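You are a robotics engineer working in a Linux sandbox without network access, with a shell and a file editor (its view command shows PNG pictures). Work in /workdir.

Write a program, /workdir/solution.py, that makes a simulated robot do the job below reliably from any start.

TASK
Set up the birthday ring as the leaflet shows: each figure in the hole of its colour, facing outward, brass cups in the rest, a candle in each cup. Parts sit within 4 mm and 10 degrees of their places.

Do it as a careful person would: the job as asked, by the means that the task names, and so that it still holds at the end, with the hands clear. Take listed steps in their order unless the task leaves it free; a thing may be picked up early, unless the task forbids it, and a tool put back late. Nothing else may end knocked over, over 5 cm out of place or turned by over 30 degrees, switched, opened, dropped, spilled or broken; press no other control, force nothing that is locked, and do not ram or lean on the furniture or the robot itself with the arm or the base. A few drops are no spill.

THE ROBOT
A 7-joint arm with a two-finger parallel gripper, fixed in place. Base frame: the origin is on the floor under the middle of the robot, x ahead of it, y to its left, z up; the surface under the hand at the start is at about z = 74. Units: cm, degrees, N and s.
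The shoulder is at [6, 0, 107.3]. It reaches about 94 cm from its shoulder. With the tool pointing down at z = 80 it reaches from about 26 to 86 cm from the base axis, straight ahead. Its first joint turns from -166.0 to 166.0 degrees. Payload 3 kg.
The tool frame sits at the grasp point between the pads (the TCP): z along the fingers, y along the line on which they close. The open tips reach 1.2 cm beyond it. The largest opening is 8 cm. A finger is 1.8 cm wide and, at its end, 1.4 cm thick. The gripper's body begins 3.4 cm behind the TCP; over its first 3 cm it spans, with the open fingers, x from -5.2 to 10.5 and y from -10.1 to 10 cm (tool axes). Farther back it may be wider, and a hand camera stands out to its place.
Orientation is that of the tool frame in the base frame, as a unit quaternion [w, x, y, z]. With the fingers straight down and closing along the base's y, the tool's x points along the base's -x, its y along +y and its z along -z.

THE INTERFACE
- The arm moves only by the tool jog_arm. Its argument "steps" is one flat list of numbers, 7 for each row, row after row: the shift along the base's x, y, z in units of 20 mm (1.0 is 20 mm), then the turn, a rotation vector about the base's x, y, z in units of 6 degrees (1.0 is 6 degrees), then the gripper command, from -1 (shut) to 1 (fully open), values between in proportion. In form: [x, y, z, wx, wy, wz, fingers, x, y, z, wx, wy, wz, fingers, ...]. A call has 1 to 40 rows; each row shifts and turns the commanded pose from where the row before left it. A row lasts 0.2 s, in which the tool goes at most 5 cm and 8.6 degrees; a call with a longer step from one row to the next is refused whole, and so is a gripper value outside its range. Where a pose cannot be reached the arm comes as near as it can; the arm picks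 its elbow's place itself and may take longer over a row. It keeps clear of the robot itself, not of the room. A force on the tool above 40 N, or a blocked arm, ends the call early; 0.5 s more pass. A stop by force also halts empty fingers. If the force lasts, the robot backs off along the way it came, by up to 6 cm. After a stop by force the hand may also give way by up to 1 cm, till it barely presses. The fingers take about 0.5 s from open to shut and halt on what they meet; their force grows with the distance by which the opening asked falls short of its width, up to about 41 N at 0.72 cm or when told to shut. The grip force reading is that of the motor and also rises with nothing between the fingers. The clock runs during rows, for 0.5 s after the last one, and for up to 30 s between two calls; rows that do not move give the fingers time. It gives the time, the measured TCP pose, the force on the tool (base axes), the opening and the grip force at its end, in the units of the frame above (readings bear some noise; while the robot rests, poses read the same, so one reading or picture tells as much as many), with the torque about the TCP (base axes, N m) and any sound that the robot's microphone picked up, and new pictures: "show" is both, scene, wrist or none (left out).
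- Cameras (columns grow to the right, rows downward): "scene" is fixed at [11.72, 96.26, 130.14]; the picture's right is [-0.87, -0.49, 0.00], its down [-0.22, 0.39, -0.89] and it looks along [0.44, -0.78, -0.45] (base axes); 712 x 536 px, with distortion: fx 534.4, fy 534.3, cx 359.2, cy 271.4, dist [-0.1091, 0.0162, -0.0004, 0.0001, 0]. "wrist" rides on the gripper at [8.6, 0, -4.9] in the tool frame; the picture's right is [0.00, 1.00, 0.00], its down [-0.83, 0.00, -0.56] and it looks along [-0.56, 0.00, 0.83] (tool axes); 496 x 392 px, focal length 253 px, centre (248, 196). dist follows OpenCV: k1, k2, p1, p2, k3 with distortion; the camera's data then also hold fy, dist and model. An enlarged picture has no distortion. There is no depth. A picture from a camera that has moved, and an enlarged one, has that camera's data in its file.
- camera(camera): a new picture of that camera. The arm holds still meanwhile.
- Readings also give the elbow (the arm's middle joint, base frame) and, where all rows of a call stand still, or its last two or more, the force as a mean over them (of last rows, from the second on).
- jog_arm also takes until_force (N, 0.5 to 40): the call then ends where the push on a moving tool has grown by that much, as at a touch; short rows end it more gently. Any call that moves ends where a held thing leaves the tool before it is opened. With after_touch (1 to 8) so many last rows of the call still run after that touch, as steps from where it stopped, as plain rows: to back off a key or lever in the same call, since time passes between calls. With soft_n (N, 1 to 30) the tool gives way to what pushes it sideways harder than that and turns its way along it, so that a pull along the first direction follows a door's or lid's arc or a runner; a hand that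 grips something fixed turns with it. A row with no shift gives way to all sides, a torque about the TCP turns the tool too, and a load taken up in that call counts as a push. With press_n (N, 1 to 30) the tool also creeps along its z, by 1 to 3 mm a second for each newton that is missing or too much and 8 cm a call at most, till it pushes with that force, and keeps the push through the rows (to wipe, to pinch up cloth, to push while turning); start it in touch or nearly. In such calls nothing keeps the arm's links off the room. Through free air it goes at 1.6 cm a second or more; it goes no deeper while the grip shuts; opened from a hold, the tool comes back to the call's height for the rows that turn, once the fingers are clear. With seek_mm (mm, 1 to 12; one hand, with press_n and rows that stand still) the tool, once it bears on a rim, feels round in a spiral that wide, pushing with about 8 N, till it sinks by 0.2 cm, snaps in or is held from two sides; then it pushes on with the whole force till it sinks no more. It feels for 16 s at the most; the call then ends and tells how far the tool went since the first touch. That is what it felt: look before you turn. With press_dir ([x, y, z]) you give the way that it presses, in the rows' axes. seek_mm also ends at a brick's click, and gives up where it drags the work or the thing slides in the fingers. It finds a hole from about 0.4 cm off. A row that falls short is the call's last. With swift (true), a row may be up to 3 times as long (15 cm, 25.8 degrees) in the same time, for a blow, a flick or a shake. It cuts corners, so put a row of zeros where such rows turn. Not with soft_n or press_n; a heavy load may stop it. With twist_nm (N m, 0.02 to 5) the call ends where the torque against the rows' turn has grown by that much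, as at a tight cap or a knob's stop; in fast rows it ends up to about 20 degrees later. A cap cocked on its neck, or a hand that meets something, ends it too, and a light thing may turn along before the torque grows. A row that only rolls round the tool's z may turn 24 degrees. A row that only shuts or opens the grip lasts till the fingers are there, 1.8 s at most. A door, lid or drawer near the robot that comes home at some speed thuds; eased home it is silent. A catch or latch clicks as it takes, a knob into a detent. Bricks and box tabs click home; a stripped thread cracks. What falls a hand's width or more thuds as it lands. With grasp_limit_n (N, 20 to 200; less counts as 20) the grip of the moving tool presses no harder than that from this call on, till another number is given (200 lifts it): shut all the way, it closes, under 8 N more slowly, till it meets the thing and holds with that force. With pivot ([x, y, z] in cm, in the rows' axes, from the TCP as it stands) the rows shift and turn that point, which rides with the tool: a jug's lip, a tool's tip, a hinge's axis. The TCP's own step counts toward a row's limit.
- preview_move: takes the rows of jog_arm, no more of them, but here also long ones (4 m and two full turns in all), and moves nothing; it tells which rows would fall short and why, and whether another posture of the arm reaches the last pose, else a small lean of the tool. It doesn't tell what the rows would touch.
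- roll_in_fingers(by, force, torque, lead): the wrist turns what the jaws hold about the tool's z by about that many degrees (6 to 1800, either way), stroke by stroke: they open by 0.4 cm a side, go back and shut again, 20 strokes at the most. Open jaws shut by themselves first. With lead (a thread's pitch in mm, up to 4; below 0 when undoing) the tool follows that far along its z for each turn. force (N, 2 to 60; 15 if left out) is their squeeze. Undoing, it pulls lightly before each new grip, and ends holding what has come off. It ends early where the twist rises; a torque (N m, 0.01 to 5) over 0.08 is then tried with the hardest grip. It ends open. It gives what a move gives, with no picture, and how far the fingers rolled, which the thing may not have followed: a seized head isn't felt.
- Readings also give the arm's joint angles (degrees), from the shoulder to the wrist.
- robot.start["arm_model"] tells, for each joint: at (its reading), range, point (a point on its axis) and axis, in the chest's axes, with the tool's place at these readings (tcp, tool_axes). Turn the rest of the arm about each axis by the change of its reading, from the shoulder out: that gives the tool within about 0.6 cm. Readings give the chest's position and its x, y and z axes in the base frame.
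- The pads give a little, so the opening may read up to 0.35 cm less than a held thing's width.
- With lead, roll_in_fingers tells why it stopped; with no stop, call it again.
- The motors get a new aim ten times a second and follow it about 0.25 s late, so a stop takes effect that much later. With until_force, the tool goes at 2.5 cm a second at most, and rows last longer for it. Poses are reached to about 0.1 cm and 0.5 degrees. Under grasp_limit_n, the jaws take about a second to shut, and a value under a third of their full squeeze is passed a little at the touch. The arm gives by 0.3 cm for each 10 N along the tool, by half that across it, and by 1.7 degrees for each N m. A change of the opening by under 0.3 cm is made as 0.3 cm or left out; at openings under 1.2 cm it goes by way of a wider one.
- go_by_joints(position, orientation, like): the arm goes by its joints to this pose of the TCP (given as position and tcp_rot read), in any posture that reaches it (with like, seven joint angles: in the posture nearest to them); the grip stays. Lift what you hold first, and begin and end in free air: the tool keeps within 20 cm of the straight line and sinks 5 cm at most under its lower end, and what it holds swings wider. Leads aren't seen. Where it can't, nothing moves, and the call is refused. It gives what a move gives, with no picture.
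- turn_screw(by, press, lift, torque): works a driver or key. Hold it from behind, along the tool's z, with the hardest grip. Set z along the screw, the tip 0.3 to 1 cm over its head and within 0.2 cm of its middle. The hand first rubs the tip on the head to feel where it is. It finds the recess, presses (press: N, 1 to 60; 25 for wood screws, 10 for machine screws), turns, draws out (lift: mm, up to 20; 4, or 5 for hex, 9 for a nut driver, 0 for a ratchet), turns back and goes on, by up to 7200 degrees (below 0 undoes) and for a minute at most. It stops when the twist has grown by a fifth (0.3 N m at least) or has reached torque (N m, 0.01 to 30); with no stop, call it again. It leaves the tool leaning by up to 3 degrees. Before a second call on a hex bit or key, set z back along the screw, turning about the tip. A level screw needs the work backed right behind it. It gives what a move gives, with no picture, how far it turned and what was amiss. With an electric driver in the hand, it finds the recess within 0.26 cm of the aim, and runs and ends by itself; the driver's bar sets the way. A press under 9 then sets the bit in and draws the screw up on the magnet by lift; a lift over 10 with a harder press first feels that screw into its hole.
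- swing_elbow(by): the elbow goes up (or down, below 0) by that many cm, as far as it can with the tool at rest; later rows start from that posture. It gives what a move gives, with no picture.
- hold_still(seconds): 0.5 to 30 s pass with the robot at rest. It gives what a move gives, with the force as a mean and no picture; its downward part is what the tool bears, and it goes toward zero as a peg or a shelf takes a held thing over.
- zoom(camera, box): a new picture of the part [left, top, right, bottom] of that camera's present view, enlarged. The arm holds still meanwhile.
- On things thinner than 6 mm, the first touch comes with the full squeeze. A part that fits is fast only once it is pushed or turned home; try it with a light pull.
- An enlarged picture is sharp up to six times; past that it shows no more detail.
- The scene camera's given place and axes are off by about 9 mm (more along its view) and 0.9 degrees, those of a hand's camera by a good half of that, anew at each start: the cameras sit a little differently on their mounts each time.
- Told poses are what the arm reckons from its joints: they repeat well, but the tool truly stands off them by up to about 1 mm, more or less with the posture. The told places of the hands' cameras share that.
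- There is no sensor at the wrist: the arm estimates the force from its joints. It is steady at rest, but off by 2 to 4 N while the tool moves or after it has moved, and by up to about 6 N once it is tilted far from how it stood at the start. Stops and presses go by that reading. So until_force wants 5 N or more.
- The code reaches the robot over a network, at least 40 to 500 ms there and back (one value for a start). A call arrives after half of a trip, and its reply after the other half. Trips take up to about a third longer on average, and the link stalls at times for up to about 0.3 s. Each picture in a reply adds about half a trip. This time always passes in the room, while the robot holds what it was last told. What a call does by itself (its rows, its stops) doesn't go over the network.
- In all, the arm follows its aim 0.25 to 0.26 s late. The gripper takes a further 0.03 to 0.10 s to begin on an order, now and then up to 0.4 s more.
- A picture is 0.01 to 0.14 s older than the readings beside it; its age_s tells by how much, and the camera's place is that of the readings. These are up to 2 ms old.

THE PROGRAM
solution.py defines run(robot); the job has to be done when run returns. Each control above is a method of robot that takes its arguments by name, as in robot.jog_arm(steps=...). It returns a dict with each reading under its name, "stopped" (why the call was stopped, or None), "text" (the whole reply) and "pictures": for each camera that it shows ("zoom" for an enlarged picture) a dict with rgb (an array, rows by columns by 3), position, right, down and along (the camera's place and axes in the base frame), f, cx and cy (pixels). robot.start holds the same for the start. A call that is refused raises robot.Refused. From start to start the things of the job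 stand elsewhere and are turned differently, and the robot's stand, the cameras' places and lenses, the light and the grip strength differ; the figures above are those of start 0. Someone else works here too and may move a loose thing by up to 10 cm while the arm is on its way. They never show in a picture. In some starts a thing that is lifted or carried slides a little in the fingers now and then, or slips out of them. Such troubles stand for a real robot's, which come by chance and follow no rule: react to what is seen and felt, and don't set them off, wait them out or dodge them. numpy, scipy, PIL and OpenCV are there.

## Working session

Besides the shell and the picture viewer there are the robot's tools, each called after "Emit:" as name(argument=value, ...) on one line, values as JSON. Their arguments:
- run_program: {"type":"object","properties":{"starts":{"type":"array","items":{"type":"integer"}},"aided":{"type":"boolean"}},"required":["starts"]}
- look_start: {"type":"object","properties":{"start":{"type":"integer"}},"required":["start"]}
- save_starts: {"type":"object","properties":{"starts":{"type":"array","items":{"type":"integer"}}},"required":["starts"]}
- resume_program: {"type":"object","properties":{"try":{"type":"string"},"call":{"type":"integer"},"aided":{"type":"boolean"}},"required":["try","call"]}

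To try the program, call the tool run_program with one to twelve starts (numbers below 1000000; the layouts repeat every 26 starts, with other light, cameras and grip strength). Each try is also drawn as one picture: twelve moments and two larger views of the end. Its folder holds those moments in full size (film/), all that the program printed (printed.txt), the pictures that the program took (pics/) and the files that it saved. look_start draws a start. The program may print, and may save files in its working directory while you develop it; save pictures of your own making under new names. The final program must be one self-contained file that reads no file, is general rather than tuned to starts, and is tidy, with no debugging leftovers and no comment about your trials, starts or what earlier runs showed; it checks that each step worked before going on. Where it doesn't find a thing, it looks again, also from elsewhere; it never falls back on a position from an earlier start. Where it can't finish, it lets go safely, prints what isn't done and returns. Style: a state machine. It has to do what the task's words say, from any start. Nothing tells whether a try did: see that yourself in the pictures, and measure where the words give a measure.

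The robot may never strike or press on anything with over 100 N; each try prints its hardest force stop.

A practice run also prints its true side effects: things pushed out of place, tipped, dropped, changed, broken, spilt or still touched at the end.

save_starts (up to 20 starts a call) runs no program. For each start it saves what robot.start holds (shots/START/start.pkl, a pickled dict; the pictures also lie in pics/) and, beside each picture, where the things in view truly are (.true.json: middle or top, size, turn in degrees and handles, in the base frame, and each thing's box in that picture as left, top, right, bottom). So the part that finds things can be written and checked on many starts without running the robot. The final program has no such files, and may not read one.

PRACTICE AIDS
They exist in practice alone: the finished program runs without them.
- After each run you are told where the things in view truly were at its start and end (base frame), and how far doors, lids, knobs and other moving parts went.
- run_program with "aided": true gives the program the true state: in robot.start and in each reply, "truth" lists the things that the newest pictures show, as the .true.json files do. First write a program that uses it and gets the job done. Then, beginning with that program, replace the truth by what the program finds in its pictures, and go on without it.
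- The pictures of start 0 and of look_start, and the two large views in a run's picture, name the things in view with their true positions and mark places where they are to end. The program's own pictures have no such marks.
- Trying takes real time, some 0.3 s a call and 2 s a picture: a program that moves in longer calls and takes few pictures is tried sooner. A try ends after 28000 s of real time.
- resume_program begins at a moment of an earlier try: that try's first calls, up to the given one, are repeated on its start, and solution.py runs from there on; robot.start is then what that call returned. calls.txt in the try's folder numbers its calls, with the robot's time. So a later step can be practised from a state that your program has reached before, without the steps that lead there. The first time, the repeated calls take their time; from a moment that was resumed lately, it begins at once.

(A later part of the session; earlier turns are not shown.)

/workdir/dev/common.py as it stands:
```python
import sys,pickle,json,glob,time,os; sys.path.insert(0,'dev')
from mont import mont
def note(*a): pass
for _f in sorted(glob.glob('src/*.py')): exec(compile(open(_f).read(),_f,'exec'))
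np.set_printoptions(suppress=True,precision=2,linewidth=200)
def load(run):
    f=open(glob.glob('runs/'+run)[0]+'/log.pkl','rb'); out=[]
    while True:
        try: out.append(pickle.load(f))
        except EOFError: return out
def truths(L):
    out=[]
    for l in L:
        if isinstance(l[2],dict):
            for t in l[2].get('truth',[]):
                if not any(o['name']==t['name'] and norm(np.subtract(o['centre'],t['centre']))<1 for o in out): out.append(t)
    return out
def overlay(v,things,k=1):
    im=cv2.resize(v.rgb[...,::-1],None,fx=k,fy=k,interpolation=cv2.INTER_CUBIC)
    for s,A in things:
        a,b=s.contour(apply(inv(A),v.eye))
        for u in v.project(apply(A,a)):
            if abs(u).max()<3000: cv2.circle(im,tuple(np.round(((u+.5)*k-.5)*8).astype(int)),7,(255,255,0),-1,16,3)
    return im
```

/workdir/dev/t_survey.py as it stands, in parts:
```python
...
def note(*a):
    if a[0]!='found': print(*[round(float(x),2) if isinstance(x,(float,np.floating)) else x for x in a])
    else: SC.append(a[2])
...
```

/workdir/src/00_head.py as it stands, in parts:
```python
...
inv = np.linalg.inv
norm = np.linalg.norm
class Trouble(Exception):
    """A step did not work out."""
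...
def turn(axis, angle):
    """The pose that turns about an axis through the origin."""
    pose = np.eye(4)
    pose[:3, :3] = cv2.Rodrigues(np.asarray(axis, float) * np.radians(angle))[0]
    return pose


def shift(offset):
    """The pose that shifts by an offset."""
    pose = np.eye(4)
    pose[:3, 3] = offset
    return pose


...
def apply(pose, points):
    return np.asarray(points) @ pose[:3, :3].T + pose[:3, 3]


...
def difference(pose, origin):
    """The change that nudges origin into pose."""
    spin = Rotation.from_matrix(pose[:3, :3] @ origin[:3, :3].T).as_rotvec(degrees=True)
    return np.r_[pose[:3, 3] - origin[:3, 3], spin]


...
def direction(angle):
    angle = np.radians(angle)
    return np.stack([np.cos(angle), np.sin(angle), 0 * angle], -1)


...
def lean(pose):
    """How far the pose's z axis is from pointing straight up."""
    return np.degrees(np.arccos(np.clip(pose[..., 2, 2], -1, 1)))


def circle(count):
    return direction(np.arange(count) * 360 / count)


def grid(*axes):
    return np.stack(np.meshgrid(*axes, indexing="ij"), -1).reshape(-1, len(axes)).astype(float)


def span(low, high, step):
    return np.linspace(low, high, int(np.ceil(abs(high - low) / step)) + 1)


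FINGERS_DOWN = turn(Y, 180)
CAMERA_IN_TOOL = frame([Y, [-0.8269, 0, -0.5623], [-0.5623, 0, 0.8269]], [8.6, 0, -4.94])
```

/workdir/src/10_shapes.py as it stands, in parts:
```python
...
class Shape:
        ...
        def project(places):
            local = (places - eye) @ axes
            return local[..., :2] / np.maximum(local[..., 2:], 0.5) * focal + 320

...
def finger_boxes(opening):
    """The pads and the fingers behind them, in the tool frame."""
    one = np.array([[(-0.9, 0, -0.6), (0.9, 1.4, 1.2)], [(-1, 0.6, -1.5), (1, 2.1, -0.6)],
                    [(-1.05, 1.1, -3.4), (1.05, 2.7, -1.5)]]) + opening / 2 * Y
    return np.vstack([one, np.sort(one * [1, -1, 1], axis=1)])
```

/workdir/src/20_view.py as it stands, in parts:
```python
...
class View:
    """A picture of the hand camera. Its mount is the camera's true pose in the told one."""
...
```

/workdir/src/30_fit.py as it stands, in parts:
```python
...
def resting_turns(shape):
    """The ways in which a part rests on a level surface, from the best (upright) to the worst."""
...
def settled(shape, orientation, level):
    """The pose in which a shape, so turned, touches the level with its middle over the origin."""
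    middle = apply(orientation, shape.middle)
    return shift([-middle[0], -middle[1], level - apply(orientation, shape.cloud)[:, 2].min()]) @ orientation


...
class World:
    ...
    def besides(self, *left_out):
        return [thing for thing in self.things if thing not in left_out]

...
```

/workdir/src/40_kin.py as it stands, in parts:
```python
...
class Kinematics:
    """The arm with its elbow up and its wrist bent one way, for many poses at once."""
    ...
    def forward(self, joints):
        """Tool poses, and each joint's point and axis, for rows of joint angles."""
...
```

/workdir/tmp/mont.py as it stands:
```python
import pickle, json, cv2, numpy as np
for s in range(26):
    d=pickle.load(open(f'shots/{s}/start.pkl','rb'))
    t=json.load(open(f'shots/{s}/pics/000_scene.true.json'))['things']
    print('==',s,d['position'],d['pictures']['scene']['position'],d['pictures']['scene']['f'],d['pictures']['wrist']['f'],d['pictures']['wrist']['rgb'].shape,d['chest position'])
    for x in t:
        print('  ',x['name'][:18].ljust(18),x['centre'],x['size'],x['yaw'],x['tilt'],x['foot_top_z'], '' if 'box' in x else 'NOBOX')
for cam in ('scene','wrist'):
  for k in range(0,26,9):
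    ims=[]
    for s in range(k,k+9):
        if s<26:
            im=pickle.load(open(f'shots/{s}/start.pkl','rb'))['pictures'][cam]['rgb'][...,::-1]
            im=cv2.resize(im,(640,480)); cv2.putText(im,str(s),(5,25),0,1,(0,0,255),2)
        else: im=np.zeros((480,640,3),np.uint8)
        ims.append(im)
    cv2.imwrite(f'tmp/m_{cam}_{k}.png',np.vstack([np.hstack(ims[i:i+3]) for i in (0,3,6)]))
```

View /workdir/start0/pics/000_scene.png

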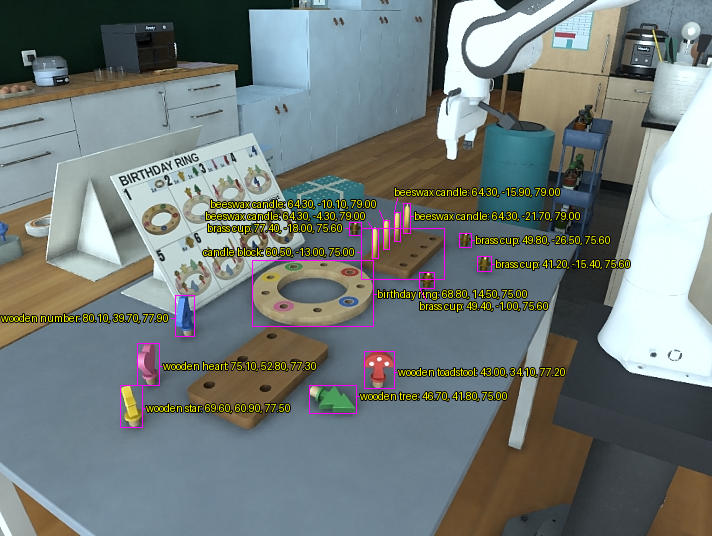

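View /workdir/start0/pics/000_wrist.png

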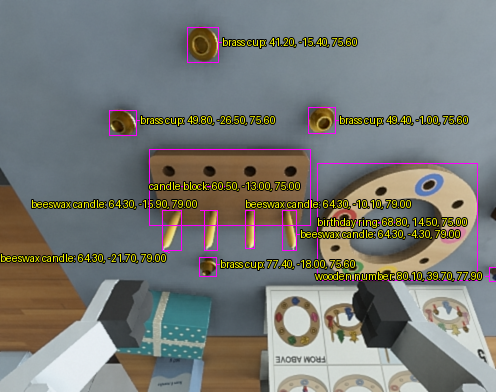

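```bash
cd /workdir && ls shots/0 shots/0/pics && python3 -c "
import json,glob,pickle
for f in glob.glob('shots/0/pics/*.true.json'):
    d=json.load(open(f)); print(f); 
    for t in (d if isinstance(d,list) else d.get('things',d)): print(t)
s=pickle.load(open('shots/0/start.pkl','rb'))
print({k:v for k,v in s.items() if k not in('pictures','text','truth')})
" | cut -c1-330
```

```text
shots/0:
pics
start.pkl

shots/0/pics:
000_scene.json
000_scene.png
000_scene.true.json
000_wrist.json
000_wrist.png
000_wrist.true.json
shots/0/pics/000_wrist.true.json
{'name': 'birthday ring', 'centre': [68.8, 14.5, 75.0], 'size': [25.0, 25.0, 2.1], 'yaw': -101.0, 'tilt': 0, 'foot_top_z': [74.0, 76.1], 'box': [317, 163, 477, 280]}
{'name': 'wooden number', 'centre': [80.1, 39.7, 77.9], 'size': [4.2, 2.5, 7.9], 'yaw': -72.0, 'tilt': 0, 'foot_top_z': [74.0, 81.9], 'box': [489, 267, 496, 281]}
{'name': 'wooden tree', 'centre': [46.7, 41.8, 75.0], 'size': [4.6, 2.5, 7.9], 'yaw': -90.0, 'tilt': 96, 'foot_top_z': [73.0, 77.0]}
{'name': 'wooden toadstool', 'centre': [43.0, 34.1, 77.2], 'size': [4.8, 2.5, 6.5], 'yaw': -149.0, 'tilt': 0, 'foot_top_z': [74.0, 80.5]}
{'name': 'wooden heart', 'centre': [75.1, 52.8, 77.3], 'size': [4.8, 2.5, 6.6], 'yaw': -62.0, 'tilt': 0, 'foot_top_z': [74.0, 80.6]}
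{'name': 'wooden star', 'centre': [69.6, 60.9, 77.5], 'size': [4.8, 2.5, 7.1], 'yaw': -27.0, 'tilt': 0, 'foot_top_z': [74.0, 81.1]}
{'name': 'brass cup', 'centre': [41.2, -15.4, 75.6], 'size': [3.2, 3.1, 3.2], 'yaw': -119.0, 'tilt': 0, 'foot_top_z': [74.0, 77.2], 'box': [187, 27, 218, 62]}
{'name': 'beeswax candle', 'centre': [64.3, -4.3, 79.0], 'size': [1.2, 1.2, 9.0], 'yaw': -90.0, 'tilt': 0, 'foot_top_z': [74.5, 83.5], 'box': [282, 210, 296, 250]}
{'name': 'brass cup', 'centre': [77.4, -18.0, 75.6], 'size': [3.2, 3.1, 3.2], 'yaw': -43.0, 'tilt': 0, 'foot_top_z': [74.0, 77.2], 'box': [199, 257, 216, 276]}
{'name': 'beeswax candle', 'centre': [64.3, -10.1, 79.0], 'size': [1.2, 1.2, 9.0], 'yaw': -90.0, 'tilt': 0, 'foot_top_z': [74.5, 83.5], 'box': [245, 210, 254, 248]}
{'name': 'brass cup', 'centre': [49.4, -1.0, 75.6], 'size': [3.2, 3.1, 3.2], 'yaw': 32.0, 'tilt': 0, 'foot_top_z': [74.0, 77.2], 'box': [308, 107, 335, 133]}
{'name': 'beeswax candle', 'centre': [64.3, -15.9, 79.0], 'size': [1.2, 1.2, 9.0], 'yaw': -90.0, 'tilt': 0, 'foot_top_z': [74.5, 83.5], 'box': [204, 210, 217, 250]}
{'name': 'brass cup', 'centre': [49.8, -26.5, 75.6], 'size': [3.2, 3.1, 3.2], 'yaw': -166.0, 'tilt': 0, 'foot_top_z': [74.0, 77.2], 'box': [109, 110, 136, 135]}
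{'name': 'beeswax candle', 'centre': [64.3, -21.7, 79.0], 'size': [1.2, 1.2, 9.0], 'yaw': -90.0, 'tilt': 0, 'foot_top_z': [74.5, 83.5], 'box': [162, 210, 181, 250]}
{'name': 'candle block', 'centre': [60.5, -13.0, 75.0], 'size': [22.5, 12.5, 2.1], 'yaw': -90.0, 'tilt': 0, 'foot_top_z': [74.0, 76.1], 'box': [149, 149, 310, 225]}
shots/0/pics/000_scene.true.json
{'name': 'birthday ring', 'centre': [68.8, 14.5, 75.0], 'size': [25.0, 25.0, 2.1], 'yaw': -101.0, 'tilt': 0, 'foot_top_z': [74.0, 76.1], 'box': [252, 260, 373, 326]}
{'name': 'wooden number', 'centre': [80.1, 39.7, 77.9], 'size': [4.2, 2.5, 7.9], 'yaw': -72.0, 'tilt': 0, 'foot_top_z': [74.0, 81.9], 'box': [175, 295, 194, 336]}
{'name': 'wooden tree', 'centre': [46.7, 41.8, 75.0], 'size': [4.6, 2.5, 7.9], 'yaw': -90.0, 'tilt': 96, 'foot_top_z': [73.0, 77.0], 'box': [309, 385, 356, 413]}
{'name': 'wooden toadstool', 'centre': [43.0, 34.1, 77.2], 'size': [4.8, 2.5, 6.5], 'yaw': -149.0, 'tilt': 0, 'foot_top_z': [74.0, 80.5], 'box': [364, 351, 394, 388]}
{'name': 'wooden heart', 'centre': [75.1, 52.8, 77.3], 'size': [4.8, 2.5, 6.6], 'yaw': -62.0, 'tilt': 0, 'foot_top_z': [74.0, 80.6], 'box': [137, 343, 159, 385]}
{'name': 'wooden star', 'centre': [69.6, 60.9, 77.5], 'size': [4.8, 2.5, 7.1], 'yaw': -27.0, 'tilt': 0, 'foot_top_z': [74.0, 81.1], 'box': [120, 385, 142, 427]}
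{'name': 'brass cup', 'centre': [41.2, -15.4, 75.6], 'size': [3.2, 3.1, 3.2], 'yaw': -119.0, 'tilt': 0, 'foot_top_z': [74.0, 77.2], 'box': [477, 256, 491, 271]}
{'name': 'beeswax candle', 'centre': [64.3, -4.3, 79.0], 'size': [1.2, 1.2, 9.0], 'yaw': -90.0, 'tilt': 0, 'foot_top_z': [74.5, 83.5], 'box': [372, 228, 378, 258]}
{'name': 'brass cup', 'centre': [77.4, -18.0, 75.6], 'size': [3.2, 3.1, 3.2], 'yaw': -43.0, 'tilt': 0, 'foot_top_z': [74.0, 77.2], 'box': [349, 222, 361, 235]}
{'name': 'beeswax candle', 'centre': [64.3, -10.1, 79.0], 'size': [1.2, 1.2, 9.0], 'yaw': -90.0, 'tilt': 0, 'foot_top_z': [74.5, 83.5], 'box': [383, 220, 389, 249]}
{'name': 'brass cup', 'centre': [49.4, -1.0, 75.6], 'size': [3.2, 3.1, 3.2], 'yaw': 32.0, 'tilt': 0, 'foot_top_z': [74.0, 77.2], 'box': [419, 272, 434, 288]}
{'name': 'beeswax candle', 'centre': [64.3, -15.9, 79.0], 'size': [1.2, 1.2, 9.0], 'yaw': -90.0, 'tilt': 0, 'foot_top_z': [74.5, 83.5], 'box': [394, 212, 400, 241]}
{'name': 'brass cup', 'centre': [49.8, -26.5, 75.6], 'size': [3.2, 3.1, 3.2], 'yaw': -166.0, 'tilt': 0, 'foot_top_z': [74.0, 77.2], 'box': [459, 233, 471, 247]}
{'name': 'beeswax candle', 'centre': [64.3, -21.7, 79.0], 'size': [1.2, 1.2, 9.0], 'yaw': -90.0, 'tilt': 0, 'foot_top_z': [74.5, 83.5], 'box': [403, 203, 410, 233]}
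{'name': 'candle block', 'centre': [60.5, -13.0, 75.0], 'size': [22.5, 12.5, 2.1], 'yaw': -90.0, 'tilt': 0, 'foot_top_z': [74.0, 76.1], 'box': [361, 228, 444, 279]}
{'stopped': None, 'time': 0.0, 'position': [47.82, -10.25, 103.05], 'tcp_rot': [0.0, 0.001, 1.0, 0.001], 'contact_force': [0.0, 0.0, 0.0], 'torque': [0.0, 0.0, 0.0], 'gripper_width': 8.0, 'gripper_force': 0.0, 'joint angles': [-0.9, -17.7, -12.5, 143.7, -4.6, 53.7, -10.1], 'elbow': [4.01, -1.8, 139.89], 'chest position': [0.03, 
```

```bash
cd /workdir && python3 -c "
import pickle
L=pickle.load(open('runs/007_start1/log.pkl','rb'))
print(type(L),len(L))
for l in L[:70]:
    print(str([ (x if not isinstance(x,dict) else {k:v for k,v in x.items() if k in ('stopped','time','position','gripper_width','contact_force')}) for x in l])[:260])
" | head -60; ls runs/007_start1; cat runs/007_start1/calls.txt | cut -c1-200 | head -40
```

```text
<class 'list'> 90
['tag', 'p', 'R', 'reply']
['tag', 'box', 'reply', 'pose']
['tag', 'p', 'R', 'reply']
['tag', 'p', 'R', 'reply']
['tag', 'box', 'reply', 'pose']
['tag', 'p', 'R', 'reply']
['tag', 'p', 'R', 'reply']
['tag', 'box', 'reply', 'pose']
['tag', 'box', 'reply', 'pose']
['tag', 'p', 'R', 'reply']
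['tag', 'p', 'R', 'reply']
['tag', 'box', 'reply', 'pose']
['tag', 'p', 'R', 'reply']
['tag', 'p', 'R', 'reply']
['tag', 'p', 'R', 'reply']
['tag', 'p', 'R', 'reply']
['tag', 'p', 'R', 'reply']
['tag', 'p', 'R', 'reply']
['tag', 'p', 'R', 'reply']
['tag', 'p', 'R', 'reply']
['tag', 'p', 'R', 'reply']
['tag', 'box', 'reply', 'pose']
['tag', 'p', 'R', 'reply']
['tag', 'p', 'R', 'reply']
['tag', 'p', 'R', 'reply']
['tag', 'p', 'R', 'reply']
['tag', 'p', 'R', 'reply']
['tag', 'box', 'reply', 'pose']
['tag', 'p', 'R', 'reply']
['tag', 'box', 'reply', 'pose']
['tag', 'p', 'R', 'reply']
['tag', 'box', 'reply', 'pose']
['tag', 'p', 'R', 'reply']
['tag', 'p', 'R', 'reply']
['tag', 'box', 'reply', 'pose']
['tag', 'p', 'R', 'reply']
['tag', 'p', 'R', 'reply']
['tag', 'box', 'reply', 'pose']
['tag', 'box', 'reply', 'pose']
['tag', 'p', 'R', 'reply']
['tag', 'p', 'R', 'reply']
['tag', 'box', 'reply', 'pose']
['tag', 'p', 'R', 'reply']
['tag', 'p', 'R', 'reply']
['tag', 'p', 'R', 'reply']
['tag', 'p', 'R', 'reply']
['tag', 'p', 'R', 'reply']
['tag', 'p', 'R', 'reply']
['tag', 'p', 'R', 'reply']
['tag', 'p', 'R', 'reply']
['tag', 'p', 'R', 'reply']
['tag', 'box', 'reply', 'pose']
['tag', 'p', 'R', 'reply']
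['tag', 'p', 'R', 'reply']
['tag', 'p', 'R', 'reply']
['tag', 'p', 'R', 'reply']
['tag', 'p', 'R', 'reply']
['tag', 'box', 'reply', 'pose']
['tag', 'p', 'R', 'reply']
calls.txt
film
film.png
log.pkl
pics
printed.txt
solution.py
1 3.4 s go_by_joints
2 4.6 s jog_arm
3 4.9 s zoom
4 6.2 s jog_arm
5 8.1 s jog_arm
6 10.1 s jog_arm
7 11.5 s jog_arm
8 11.8 s zoom
9 14.7 s jog_arm
10 16.1 s jog_arm
11 16.4 s zoom
12 16.9 s zoom
13 18.0 s jog_arm
14 20.9 s jog_arm
15 21.2 s zoom
16 22.4 s jog_arm
17 23.4 s jog_arm
18 25.4 s jog_arm
19 26.4 s jog_arm
20 27.4 s jog_arm
21 30.5 s jog_arm
22 31.6 s jog_arm
23 32.6 s jog_arm
24 34.5 s jog_arm
25 34.8 s zoom
26 36.0 s jog_arm
27 37.0 s jog_arm
28 39.9 s jog_arm
29 41.1 s jog_arm
30 42.1 s jog_arm
31 48.2 s jog_arm
32 48.5 s zoom
33 49.9 s jog_arm
34 51.4 s jog_arm
35 51.7 s zoom
36 55.7 s go_by_joints
37 56.9 s jog_arm
38 57.2 s zoom
39 58.5 s jog_arm
40 60.1 s jog_arm
```

```bash
cd /workdir && cat runs/007_start1/printed.txt | cut -c1-420 | head -50; python3 -c "
import pickle
s=pickle.load(open('shots/0/start.pkl','rb')); print(s['arm_model']); print(s.keys()); print(s['pictures']['scene'].keys())"
```

```text
gj 3.4 [42.69, 27.38, 91.46] [-1.9, -2.6, -0.9] 8.0 0.1
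    [29.9, 0.0, 6.8, 145.0, 0.0, 35.2, 92.5] [42.7 27.4 91.5]
pre 4.6 [42.7, 27.4, 85.58] [-1.3, -0.9, 0.5] 4.0 0.1
zero 6.2 [42.7, 27.39, 85.58] [-1.2, -1.1, 0.2] ('mean force', [-1.12, -1.12, 0.22]) 4.0 0.1
down 8.1 [42.72, 27.41, 79.45] [-1.4, -1.8, -0.4] 4.0 0.0
shut 10.1 [42.71, 27.41, 79.46] [-1.3, -1.8, -0.4] ('mean force', [-1.36, -1.8, -0.36]) 1.18 20.9
lift 11.5 [42.66, 27.38, 89.45] [-0.3, -3.0, -1.5] 1.18 20.4
     truth tree [42.6, 27.4, 87.9] -56.0 0 [65.1, 8.2, 75.0] -93.0
hover 16.1 [74.33, 4.46, 82.53] [-0.7, -0.8, -0.5] 1.18 20.5
     truth tree [74.2, 4.4, 81.0] -22.0 0 [65.1, 8.2, 75.0] -93.0
above 0.00 18.0 [74.18, 4.48, 82.2] [-1.0, -1.5, -1.3] 1.18 20.2
  in (seat 80.27) ('stopped', "stopped in row 9: the force on the tool changed by as much as was asked; the commanded pose now lies on the row's line, as far along as the tool got") 20.9 [74.36, 4.41, 80.05] [1.4, -0.9, 1.0] 1.18 20.1 ('stopped in row 9', "the force on the tool changed by as much as was asked; the commanded pose now lies on the row's line, as far along as the tool got")
     truth tree [74.3, 4.4, 78.6] -22.0 0 [65.1, 8.2, 75.0] -93.0
above 0.08 23.4 [74.47, 4.41, 82.2] [0.5, -1.6, -0.2] 1.18 20.3
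  in (seat 80.27) ('stopped', "stopped in row 6: the force on the tool changed by as much as was asked; the commanded pose now lies on the row's line, as far along as the tool got") 25.4 [74.36, 4.45, 81.29] [0.6, -2.2, 0.3] 1.18 20.5 ('stopped in row 6', "the force on the tool changed by as much as was asked; the commanded pose now lies on the row's line, as far along as the tool got")
above -0.08 27.4 [74.26, 4.49, 82.27] [0.6, -1.6, -2.1] 1.18 20.4
  in (seat 80.27) ('stopped', "stopped in row 10: the force on the tool changed by as much as was asked; the commanded pose now lies on the row's line, as far along as the tool got") 30.5 [74.3, 4.47, 80.04] [0.3, -1.0, -1.6] 1.18 20.7 ('stopped in row 10', "the force on the tool changed by as much as was asked; the commanded pose now lies on the row's line, as far along as the tool got")
above 0.16 32.6 [74.43, 4.41, 82.19] [-0.7, -0.8, -1.5] 1.18 20.5
  in (seat 80.27) ('stopped', "stopped in row 6: the force on the tool changed by as much as was asked; the commanded pose now lies on the row's line, as far along as the tool got") 34.5 [74.41, 4.47, 81.37] [-0.7, -1.0, -0.7] 1.18 20.3 ('stopped in row 6', "the force on the tool changed by as much as was asked; the commanded pose now lies on the row's line, as far along as the tool got")
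     truth tree [74.3, 4.4, 79.9] -22.0 0 [65.0, 8.3, 75.0] -93.0
above -0.16 37.0 [74.16, 4.5, 82.18] [0.2, -1.4, -1.6] 1.18 20.7
  in (seat 80.27) ('stopped', "stopped in row 9: the force on the tool changed by as much as was asked; the commanded pose now lies on the row's line, as far along as the tool got") 39.9 [74.26, 4.49, 80.01] [-0.8, -1.1, 0.3] 1.18 20.2 ('stopped in row 9', "the force on the tool changed by as much as was asked; the commanded pose now lies on the row's line, as far along as the tool got")
seekstart 42.1 [74.53, 4.56, 81.83] [-1.4, -1.4, -0.7] 1.18 20.4
seek ('stopped', 'stopped in row 3: it sank and bears again, or is held from two sides; the commanded pose is now the measured one') 48.2 [74.22, 4.37, 79.99] [-0.6, -0.9, 0.9] ('mean force', [-1.31, -1.33, 5.38]) 1.18 20.4 ('the tool went since the first touch', [-0.35, -0.2, -1.53]) ('stopped in row 3', 'it sank and bears again, or is held from two sides; the commanded pose is now the measured one')
     truth tree [74.1, 4.4, 78.6] -22.0 0 [64.9, 8.3, 75.0] -93.0
open 49.9 [74.22, 4.37, 79.99] [-0.5, -1.1, 0.3] ('mean force', [-0.51, -1.16, 0.31]) 3.18 0.1
     truth tree [74.1, 4.4, 78.5] -22.0 0 [64.9, 8.3, 75.0] -93.0
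gj 55.7 [46.88, -3.3, 89.12] [-0.5, -2.6, -2.2] 3.18 0.1
    [-4.7, -3.5, 0.1, 154.4, 0.4, 29.0, -94.9] [46.9 -3.3 89.1]
pre 56.9 [46.93, -3.3, 83.12] [-1.0, -2.4, -1.5] 3.98 0.1
zero 58.5 [46.92, -3.29, 83.08] [-0.7, -2.2, -1.9] ('mean force', [-0.67, -2.23, -1.85]) 3.98 0.2
down 60.1 [46.9, -3.36, 77.09] [-1.3, -1.4, -0.2] 3.98 0.0
shut 62.0 [46.88, -3.35, 77.11] [-1.2, -1.4, -0.2] ('mean force', [-1.18, -1.36, -0.18]) 1.81 20.6
lift 63.4 [46.83, -3.2, 87.03] [0.2, -2.0, -1.6] 1.81 20.0
     truth cup [46.9, -3.2, 85.5] 37.0 0 [64.9, 8.3, 75.0] -93.0
hover 66.8 [57.04, 2.11, 80.0] [-1.3, -2.6, -0.9] 1.81 19.7
     truth cup [57.0, 2.1, 78.5] 37.0 0 [64.9, 8.3, 75.0] -93.0
above 0.00 68.6 [57.14, 2.11, 79.83] [-1.9, -2.5, -1.4] 1.81 20.5
  in (seat 77.86) ('stopped', "stopped in row 5: the force on the tool changed by as much as was asked; the commanded pose now lies on the row's line, as far along as the tool got") 70.4 [57.19, 2.15, 79.08] [-2.0, -2.0, 0.5] 1.81 20.5 ('stopped in row 5', "the force on the tool changed by as much as was asked; the commanded pose now lies on the row's line, as far along as the tool got")
     truth cup [57.1, 2.1, 77.6] 37.0 0 [64.9, 8.3, 75.0] -93.0
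above 0.08 72.9 [57.17, 2.18, 79.7] [-0.1, 0.0, -0.7] 1.81 20.4
  in (seat 77.86) ('stopped', "stopped in row 5: the force on the tool changed by as much as was asked; the commanded pose now lies on the row's line, as far along as the tool got") 74.6 [57.16, 2.17, 79.06] [-1.9, -0.7, 0.1] 1.81 20.1 ('stopped in row 5', "the force on the tool changed by as much as was asked; the commanded pose now lies on the row's line, as far along as the tool got")
above -0.08 76.7 [57.01, 2.18, 79.78] [-0.4, -2.2, -1.7] 1.81 19.9
  in (seat 77.86) ('stopped', "stopped in row 5: the force on the tool changed by as much as was asked; the commanded pose now lies on the row's line, as far along as the tool got") 78.5 [57.06, 2.17, 78.95] [-0.8, -1.5, -0.8] 1.81 20.1 ('stopped in row 5', "the force on the tool changed by as much as was asked; the commanded pose now lies on the row's line, as far along as the tool got")
above 0.16 80.5 [57.26, 2.12, 79.86] [-0.4, -1.1, -1.8] 1.81 20.5
  in (seat 77.86) ('stopped', "stopped in row 4: the force on the tool changed by as much as was asked; the commanded pose now lies on the row's line, as far along as the tool got") 82.2 [57.28, 2.11, 79.19] [0.5, -0.7, -0.5] 1.81 19.6 ('stopped in row 4', "the force on the tool changed by as much as was asked; the commanded pose now lies on the row's line, as far along as the tool got")
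     truth cup [57.2, 2.1, 77.7] 37.0 0 [64.9, 8.3, 75.0] -93.0
above -0.16 84.7 [57.04, 2.14, 79.83] [-0.9, -1.8, -2.2] 1.81 20.2
  in (seat 77.86) ('stopped', "stopped in row 5: the force on the tool changed by as much as was asked; the commanded pose now lies on the row's line, as far along as the tool got") 86.6 [57.01, 2.09, 79.0] [-1.1, -1.6, -1.0] 1.81 20.1 ('stopped in row 5', "the force on the tool changed by as much as was asked; the commanded pose now lies on the row's line, as far along as the tool got")
seekstart 88.6 [57.45, 2.31, 79.37] [-0.1, -1.1, -1.6] 1.81 19.7
{'at': [-0.92, -17.72, -12.55, 143.7, -4.64, 53.74, -10.09], 'range': [[-164.0, 164.0], [-99.0, 99.0], [-164.0, 164.0], [6.0, 174.0], [-164.0, 164.0], [-33.0, 179.0], [-209.0, 119.0]], 'point': [[6.0, 0.0, 0.0], [6.0, 0.0, 0.0], [-3.61, 0.15, 30.1], [4.03, -1.76, 32.55], [39.17, -8.71, 16.45], [39.17, -8.71, 16.45], [47.83, -10.25, 5.75]], 'axis': [[0.0, 0.0, 1.0], [0.0161, 0.9999, 0.0], [-0.3042, 0.0049, 0.9526], [0.2226, 0.9727, 0.0661], [0.7936, -0.1414, -0.5918], [0.1761, 0.9844, 0.0009], [-0.0003, 0.001, -1.0]], 'slides': [False, False, False, False, False, False, False], 'tcp': [47.83, -10.24, -4.25], 'tool_axes': [[-1.0, 0.0009, 0.0003], [0.0009, 1.0, 0.001], [-0.0003, 0.001, -1.0]]}
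dict_keys(['stopped', 'text', 'time', 'position', 'tcp_rot', 'contact_force', 'torque', 'gripper_width', 'gripper_force', 'joint angles', 'elbow', 'chest position', 'chest axes', 'pictures', 'arm_model'])
dict_keys(['position', 'right', 'down', 'along', 'f', 'cx', 'cy', 'fy', 'dist', 'model', 'age_s', 'rgb'])
```

```bash
cd /workdir && cat > /tmp/a.py <<'E'
exec(open('dev/common.py').read())
L=pickle.load(open('runs/007_start1/log.pkl','rb'))
ims=[];
for l in L:
    if 'box' in l:
        print(l['tag'],l['box'],l['reply']['pictures']['zoom']['rgb'].shape)
        if l['tag'].split()[0] in('pre','held','hover','wide','after'): ims.append(cv2.resize(l['reply']['pictures']['zoom']['rgb'][...,::-1],(330,260)))
while len(ims)%5: ims.append(ims[0]*0)
cv2.imwrite('tmp/a.png',np.vstack([np.hstack(ims[i:i+5]) for i in range(0,len(ims),5)]))
E
python3 /tmp/a.py; cat dev/mont.py
```

```text
pre [149, 108, 346, 264] (392, 496, 3)
held [142, 156, 352, 322] (392, 496, 3)
hover [159, 162, 337, 302] (392, 496, 3)
wide [1, 2, 494, 392] (392, 496, 3)
in [159, 162, 337, 302] (392, 496, 3)
in [158, 162, 336, 302] (392, 496, 3)
in [159, 163, 336, 303] (392, 496, 3)
after [142, 87, 357, 256] (392, 496, 3)
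pre [143, 114, 353, 281] (392, 496, 3)
held [122, 182, 373, 380] (392, 496, 3)
hover [142, 188, 353, 354] (392, 496, 3)
wide [1, 2, 494, 392] (392, 496, 3)
in [142, 188, 353, 355] (392, 496, 3)
in [142, 188, 353, 354] (392, 496, 3)
in [142, 188, 353, 354] (392, 496, 3)
after [125, 94, 369, 287] (392, 496, 3)
pre [151, 107, 343, 259] (392, 496, 3)
held [151, 145, 344, 298] (392, 496, 3)
hover [166, 152, 329, 281] (392, 496, 3)
wide [1, 2, 494, 392] (392, 496, 3)
in [166, 151, 329, 280] (392, 496, 3)
in [166, 151, 329, 280] (392, 496, 3)
in [165, 152, 329, 281] (392, 496, 3)
after [153, 78, 341, 227] (392, 496, 3)
import sys,cv2,numpy as np
def mont(files,out,cols=3,w=600,rot=False):
    ims=[cv2.imread(f) if isinstance(f,str) else f for f in files]
    if rot: ims=[i[::-1,::-1] for i in ims]
    h=int(w*ims[0].shape[0]/ims[0].shape[1])
    ims=[cv2.resize(i,(w,h),interpolation=cv2.INTER_AREA if i.shape[1]>w else cv2.INTER_CUBIC) for i in ims]
    while len(ims)%cols: ims.append(ims[0]*0)
    cv2.imwrite(out,np.vstack([np.hstack(ims[i:i+cols]) for i in range(0,len(ims),cols)]))
if __name__=='__main__':
    mont(sys.argv[5:],sys.argv[1],int(sys.argv[2]),int(sys.argv[3]),sys.argv[4]=='r')
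```

View /workdir/tmp/a.png

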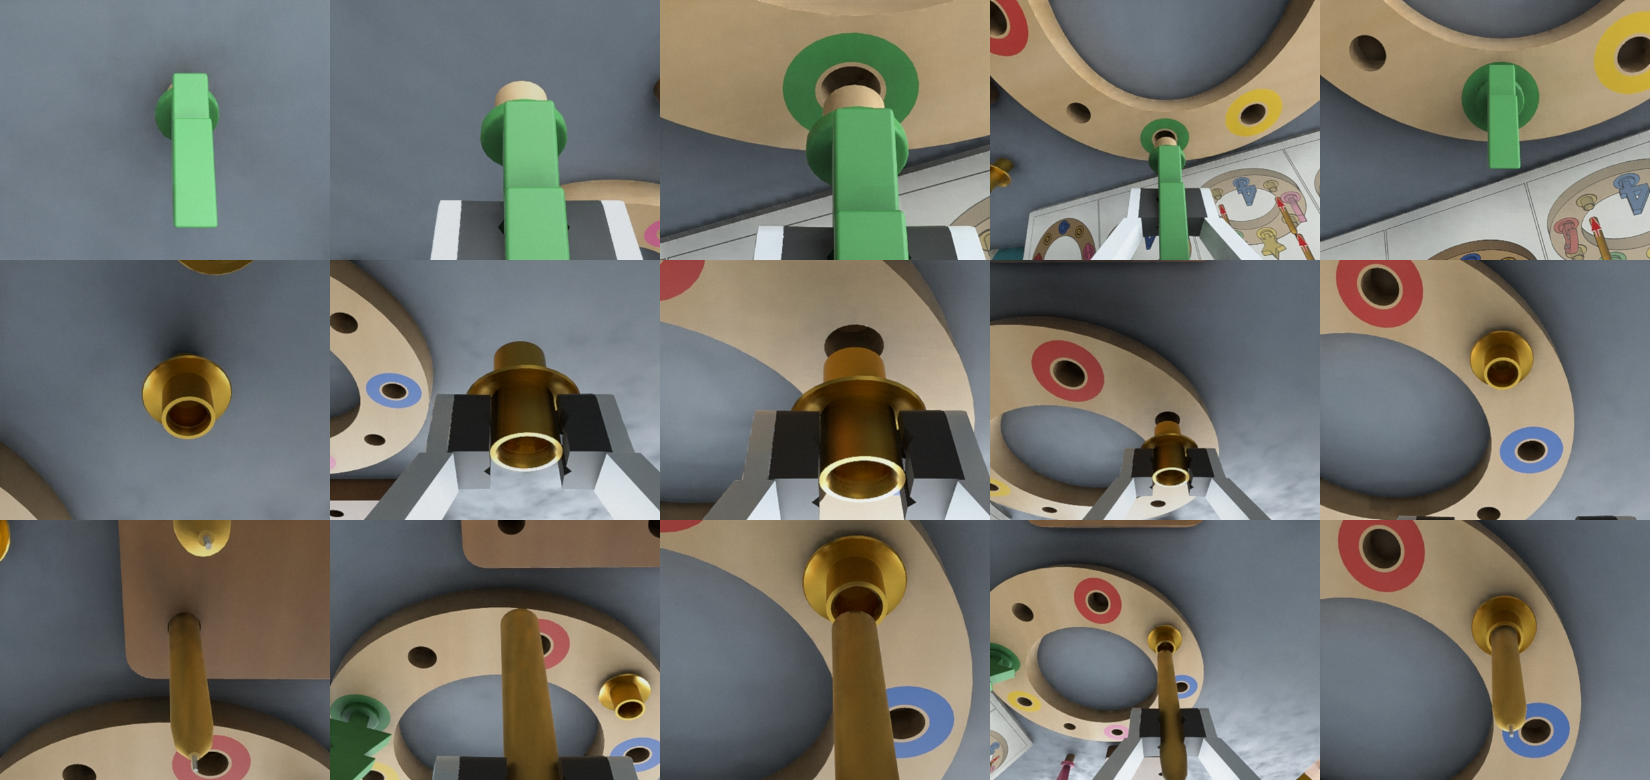

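```bash
cd /workdir && cat > src/50_plan.py <<'E'
# ---------------------------------------------------------------------------------- planning

def box_skins(boxes, step):
    """Points on the surfaces of boxes."""
    grids = [grid(*[span(a, b, step) for a, b in zip(*box)]) for box in boxes]
    return np.vstack([points[((points == points[0]) | (points == points[-1])).any(1)] for points in grids])


def placed(poses, points):
    """The points as each of the poses places them."""
    poses = np.float32(poses)
    return np.float32(points) @ poses[:, :3, :3].swapaxes(1, 2) + poses[:, None, :3, 3]


PALM = [(-2, -10.4, -5), (2, 10.4, -3.4)]
HAND = np.vstack([
    box_skins([PALM, [(-2.6, -10.4, -7), (2.6, 10.4, -5)], [(-5.2, -1.5, -8.6), (-3.2, 1.5, -5)]], 1.2),
    box_skins([[(-3.2, -10.4, -10.3), (3.2, 10.4, -7)], [(-4.4, -4.4, -17), (4.4, 8.8, -10.3)],
               [(3, -1.3, -10.3), (9, 1.3, -6.5)]], 1.8),
    apply(CAMERA_IN_TOOL, box_skins([[(-1.5, -1.3, -2.6), (1.5, 1.3, 0.05)]], 1.0))])
PAD_MIDDLE = shift(0.3 * Z)
FACE_GRIPS = {STAR: 4.6, TREE: 5.2, HEART: 4.7, TOADSTOOL: 5.0, NUMBER: 5.6}  # heights
EDGE_GRIPS = {STAR: [(0, 5.29, 4.68)], TREE: [(0, 4.95, 3.3), (0, 2.9, 4.5)], HEART: [(0, 5.22, 4.78)],
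              TOADSTOOL: [(0, 4.3, 4.74)], NUMBER: [(-0.49, 4.1, 4.2)]}  # x, height and width

Grasp = collections.namedtuple("Grasp", "pose width opening cost")  # pose: the tool in the part's frame


@functools.lru_cache(None)
def grasps(shape):
    """The ways to hold a part; the hand tilts about the line on which the fingers close."""
    found = []
    for tilt in (*range(-180, -60, 15), *range(-60, 100, 5), *range(105, 180, 15)):
        corner = 0.9 * abs(direction(tilt)).sum()
        if shape is CUP:
            sites = [(0, 0, 1.9 + corner, 1.8, 0), (0, 0, 1.65, 3.29, 4)]
        elif shape is CANDLE:
            sites = [(0, 0, 6.7, 1.2, 0), (0, 0, 4.5, 1.2, 1), (0, 0, 2.6, 1.2, 2), (0, 0, 7.8, 1.2, 2),
                     (0, 0, 0.9, 1.2, 3)]
        else:
            sites = [(0, 0, FACE_GRIPS[shape], 1.19, 0)] + [(90, *site, 1.5) for site in EDGE_GRIPS[shape]]
            sites += [(yaw + 180, *site) for yaw, *site in sites if shape is NUMBER]
        for (yaw, x, z, width, cost), aside in itertools.product(sites, (0, 0.3, 0.55, 0.75)):
            if aside and not 25 <= abs(tilt) <= 155:
                continue
            pose = (shift([x, 0, z]) @ turn(Z, yaw) @ shift(np.sign(tilt) * aside * X) @ turn(Y, tilt)
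                    @ FINGERS_DOWN @ inv(PAD_MIDDLE))
            cloud = apply(inv(pose), shape.cloud)[:, None]
            solid = np.vstack([finger_boxes(width + 0.2), [PALM + 0.5 * Z]])
            if not ((cloud > solid[:, 0]) & (cloud < solid[:, 1])).all(2).any():
                found += [Grasp(pose, width, width + play, cost + aside + extra) for play, extra in ((2.6, 0), (1, 2))]
    return found


def symmetries(shape):
    return np.array([turn(Z, yaw) for yaw in range(0, 360, 15 if shape.round else 360 if shape is NUMBER else 180)])


def raised(poses, height):
    return shift(height * Z) @ poses


class Planner:
    """Judges poses and paths of the hand against a height map of the things on the table."""

    CELL, SIDE = 0.25, 640

    def __init__(self, arm, world, left_out=None):
        self.arm, self.world = arm, world
        self.corner = np.float32(world.ring.middle[:2] - self.CELL * self.SIDE / 2)
        heights = np.full((self.SIDE, self.SIDE), world.table, np.float32)
        for thing in world.besides(left_out):
            cloud = thing.cloud
            np.maximum.at(heights, self.cells(cloud), cloud[:, 2] + 0.5 * (thing.shape in (*PARTS, LEAFLET)))
        self.maps = {gap: cv2.dilate(heights, disc(gap / self.CELL)) for gap in (0.25, 0.5, 1, 2, 6)}

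    def cells(self, points):
        index = np.clip((points[..., :2] - self.corner) / self.CELL, 0, self.SIDE - 1).astype(np.int32)
        return index[..., 0], index[..., 1]

    def headroom(self, points, gap):
        """How high each set of points is over all that lies within a gap to its side."""
        return (points[..., 2] - self.maps[gap][self.cells(points)]).min(-1)

    def arm_headroom(self, joints):
        tools, points, axes = self.arm.kinematics.forward(joints)
        wrist, side = points[:, 5], 7 * axes[:, 5]
        balls = [tools[:, :3, 3] - 21 * tools[:, :3, 2], wrist + side, wrist - side, (2 * wrist + points[:, 3]) / 3]
        return self.headroom(np.stack(balls, 1), 6) - 6

    def costs(self, tools, opening):
        """How awkward it is to come straight down to each tool pose; inf where it cannot be done."""
        costs = np.full(len(tools), np.inf)
        tilt, roll = 180 - lean(tools), abs(tools[:, 2, 1])
        index = np.flatnonzero((tilt < 86) & (roll < 0.6))
        fingers = placed(tools[index], box_skins(finger_boxes(opening), 0.6))
        free = self.headroom(fingers, 0.25) > 0.12
        index, fingers = index[free], fingers[free]
        if not len(index):
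            return costs
        hand = placed(tools[index], HAND)
        joints, reached = self.arm.kinematics.solve(tools[index])
        above, reached_above = self.arm.kinematics.solve(raised(tools[index], 12), joints)
        possible = (reached & reached_above & (abs(above - joints).max(1) < 50) & (above[:, 3] < 164)
                    & (self.headroom(hand, 0.5) > 0.5) & (self.arm_headroom(joints) > 0.5))
        cost = tilt[index] / 25 + 6 * roll[index] + abs(joints - self.arm.joints)[:, [4, 6]].sum(1) / 300
        cost += sum(fine * (self.headroom(fingers, gap) < 0.12) for gap, fine in ((0.5, 2), (1, 0.7), (2, 0.2)))
        cost += sum(fine * (self.headroom(hand, gap) < room) for gap, room, fine in ((1, 0.8, 2.5), (2, 1.3, 0.6)))
        cost += np.maximum(0, 48 - joints[:, 3]) / 6 + np.maximum(0, 22 - np.minimum(joints, above)[:, 5]) / 5
        costs[index] = np.where(possible, cost, np.inf)
        return costs

    def easiest(self, poses, holds):
        """For each grasp, the lowest cost among these poses of the part, and that pose."""
        costs = np.empty((len(holds), len(poses)))
        for opening in {hold.opening for hold in holds}:
            index = [i for i, hold in enumerate(holds) if hold.opening == opening]
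            tools = poses @ np.array([holds[i].pose for i in index])[:, None]
            costs[index] = self.costs(tools.reshape(-1, 4, 4), opening).reshape(len(index), -1)
        return costs.min(1), poses[costs.argmin(1)]

    def rests(self, part):
        """Sets of poses in which a part could be put down on the bare table, the best first."""
        spots = self.world.spots + self.world.table * Z
        spots = spots[self.headroom(spots[:, None] + 2 * circle(6), 6) > -0.1]
        bother = abs(norm((spots - self.arm.kinematics.shoulder)[:, :2], axis=1) - 60) + norm(spots - part.middle, axis=1) / 3
        for orientation in resting_turns(part.shape) + [shift(-part.pose[:3, 3]) @ part.pose]:
            stance = settled(part.shape, orientation, 0)
            rolls = (0, 90, 180, 270) if part.shape.round else (0,) if part.shape is NUMBER else (0, 180)
            rolls = rolls if abs(orientation[2, 2]) < 0.999 else (0,)
            for spot in spots[bother.argsort()[:12]]:
                yield np.array([shift(spot) @ turn(Z, yaw) @ stance @ turn(Z, roll)
                                for yaw in range(0, 360, 20) for roll in rolls])

    def delivery(self, part, seat, holds, costs):
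        """The best of these grasps, where it takes the part, and whether that is its seat."""
        targets = [] if seat is None else [(seat @ symmetries(part.shape), True)]
        options = []
        for poses, direct in itertools.chain(targets, zip(self.rests(part), itertools.repeat(False))):
            more, goals = self.easiest(poses, holds)
            best = (costs + more).argmin()
            if np.isfinite(more[best]):
                options.append((costs[best] + more[best] + lean(goals[best]), best, goals[best], direct))
                if direct or len(options) == 4:
                    break
        if not options:
            raise Trouble(f"there is nowhere to take the {part.shape.name}")
        return min(options, key=lambda option: option[0])[1:]

    def pick(self, part, seat, failed):
        """A grasp on a part that leads to its seat or to a better rest, unlike the failed tool poses."""
        holds = grasps(part.shape)
        costs, poses = self.easiest(part.pose @ symmetries(part.shape), holds)
        index = np.flatnonzero(np.isfinite(costs))
        if not len(index):
            raise Trouble(f"the hand cannot get at the {part.shape.name}")
        for i in index:
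            repeats = sum(norm(difference(poses[i] @ holds[i].pose, tool) / [1, 1, 1, 12, 12, 12]) < 1 for tool in failed)
            costs[i] += holds[i].cost + 2 * repeats
        best = index[self.delivery(part, seat, [holds[i] for i in index], costs[index])[0]]
        return holds[best], poses[best]

    def route(self, target, load):
        """The lowest clear way to a tool pose: how far to rise first, and the joints to swing to."""
        arm, solve = self.arm, self.arm.kinematics.solve
        joints, reached = solve([target])
        points = np.vstack([HAND, box_skins(finger_boxes(arm.opening), 1), load])
        for level in np.arange(min(arm.pose[2, 3], target[2, 3]), self.world.table + 50, 1.5) if reached[0] else ():
            rise = max(0, level - arm.pose[2, 3])
            first = solve([raised(arm.pose, rise)], arm.joints)[0][0] if rise else arm.joints
            last, reached = solve([raised(target, max(0, level - target[2, 3]))], joints)
            path = np.linspace(first, last[0], int(abs(last - first).max()) + 2)
            if (reached[0] and self.arm_headroom(path).min() > 2
                    and self.headroom(placed(arm.kinematics.forward(path)[0], points), 2).min() > 2.2):
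                return rise, last[0]
        raise Trouble("there is no clear way")
E
cat > src/60_arm.py <<'E'
# ---------------------------------------------------------------------------------- the arm

def aimed(target, distance, yaw, pitch):
    """The tool pose from which the camera looks at a target; at a pitch of 35 it looks straight down."""
    camera = turn(Z, yaw) @ turn(Y, pitch) @ FINGERS_DOWN @ CAMERA_IN_TOOL
    camera[:3, 3] = target - distance * camera[:3, 2]
    return camera @ inv(CAMERA_IN_TOOL)


class Arm:
    """The robot's controls, in terms of poses."""

    LEG = np.array([55, 40, 40, 50, 60, 50, 150])  # the most that a joint turns in one call

    def __init__(self, robot):
        self.robot, self.kinematics = robot, Kinematics(robot.start)
        self.mount, self.gains, self.bias = np.eye(4), np.ones(3), np.eye(4)
        self.fingers = 1.0
        self.read(robot.start)
        self.lens = View(robot.start["pictures"]["wrist"], self.mount, self.gains, self.opening)

    def read(self, reply):
        """Takes in the readings; tells whether the call ran to its end."""
        self.told = shift(reply["position"])
        self.told[:3, :3] = Rotation.from_quat(np.roll(reply["tcp_rot"], -1)).as_matrix()
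        self.joints, self.opening = np.array(reply["joint angles"], float), reply["gripper_width"]
        if reply["stopped"]: note('   stopped', reply['stopped'][:110], reply['position'], reply['contact_force'], self.opening)
        return not reply["stopped"]

    @property
    def pose(self):
        return self.told @ self.bias

    @property
    def gripping(self):
        return self.fingers == -1 and self.opening > 0.5

    def jog(self, rows, **options):
        steps = [float(value) for row in rows for value in (*row / [2, 2, 2, 6, 6, 6], self.fingers)]
        return self.read(self.robot.jog_arm(steps=steps, **options))

    def rows(self, target, origin, pace):
        """Equal rows from one pose to another, of at most pace cm."""
        change = difference(target, origin)
        count = int(np.clip(np.ceil(max(norm(change[:3]) / pace, norm(change[3:]) / 5)), 1, 30))
        return [change / count] * count

    def move(self, target, pace=1.5, **options):
        """Goes straight to a pose, through what should be free air."""
        if not self.jog(self.rows(target, self.pose, pace) + [np.zeros(6)], **options):
            raise Trouble("a move was stopped")
        if norm(difference(target, self.pose)[:3]) > 0.6:
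            raise Trouble("a move fell short")

    def descend(self, target, pace):
        """Gets right over a pose, then sinks to it or till it meets something; returns the height left."""
        over = raised(target, self.pose[2, 3] - target[2, 3] - 0.2)
        self.jog(self.rows(over, self.pose, pace)[:8] + self.rows(target, over, pace), until_force=6)
        return self.pose[2, 3] - target[2, 3]

    def feel_for_hole(self):
        self.jog(np.zeros((3, 6)), press_n=8, seek_mm=4, press_dir=[0, 0, -1])

    def swing(self, joints):
        """Goes to a posture, with all joints turning evenly."""
        legs = np.linspace(self.joints, joints, int((abs(joints - self.joints) / self.LEG).max()) + 2)[1:]
        for posture, pose in zip(legs, self.kinematics.forward(legs)[0]):
            orientation = np.roll(Rotation.from_matrix(pose[:3, :3]).as_quat(), 1)
            if not self.read(self.robot.go_by_joints(
                    position=pose[:3, 3].tolist(), orientation=orientation.tolist(), like=posture.tolist())):
                raise Trouble("a swing was stopped")

    def open(self, width):
        self.fingers = min(width, 8) / 4 - 1
        self.jog(np.zeros((3, 6)))

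    def shut(self, force):
        self.fingers = -1
        self.jog(np.zeros((6, 6)), grasp_limit_n=force)

    def look(self, points=None):
        """A view enlarged to these points, or else of all that the fingers leave free."""
        lens = self.lens
        lens.pose = self.pose @ CAMERA_IN_TOOL @ self.mount
        shares = [[0.13, 0], [0.87, 0.74]] if points is None else np.clip(lens.project(points) / lens.size, 0, 1)
        low, high = np.min(shares, 0), np.max(shares, 0)
        half = np.clip(0.5 * (high - low).max(), 0.1, 0.5)
        middle = np.clip((low + high) / 2, half, 1 - half)
        box = np.round([(middle - half) * lens.size, (middle + half) * lens.size]).astype(int)
        reply = self.robot.zoom(camera="wrist", box=box.ravel().tolist())
        view = View(reply["pictures"]["zoom"], self.mount, self.gains, self.opening)
        self.bias = inv(self.told) @ view.tool
        return view
E
python3 dev/mont.py tmp/a.png 7 235 n $(for i in $(seq 0 25); do echo shots/$i/pics/000_scene.png; done)
```

```text
(no output)
```

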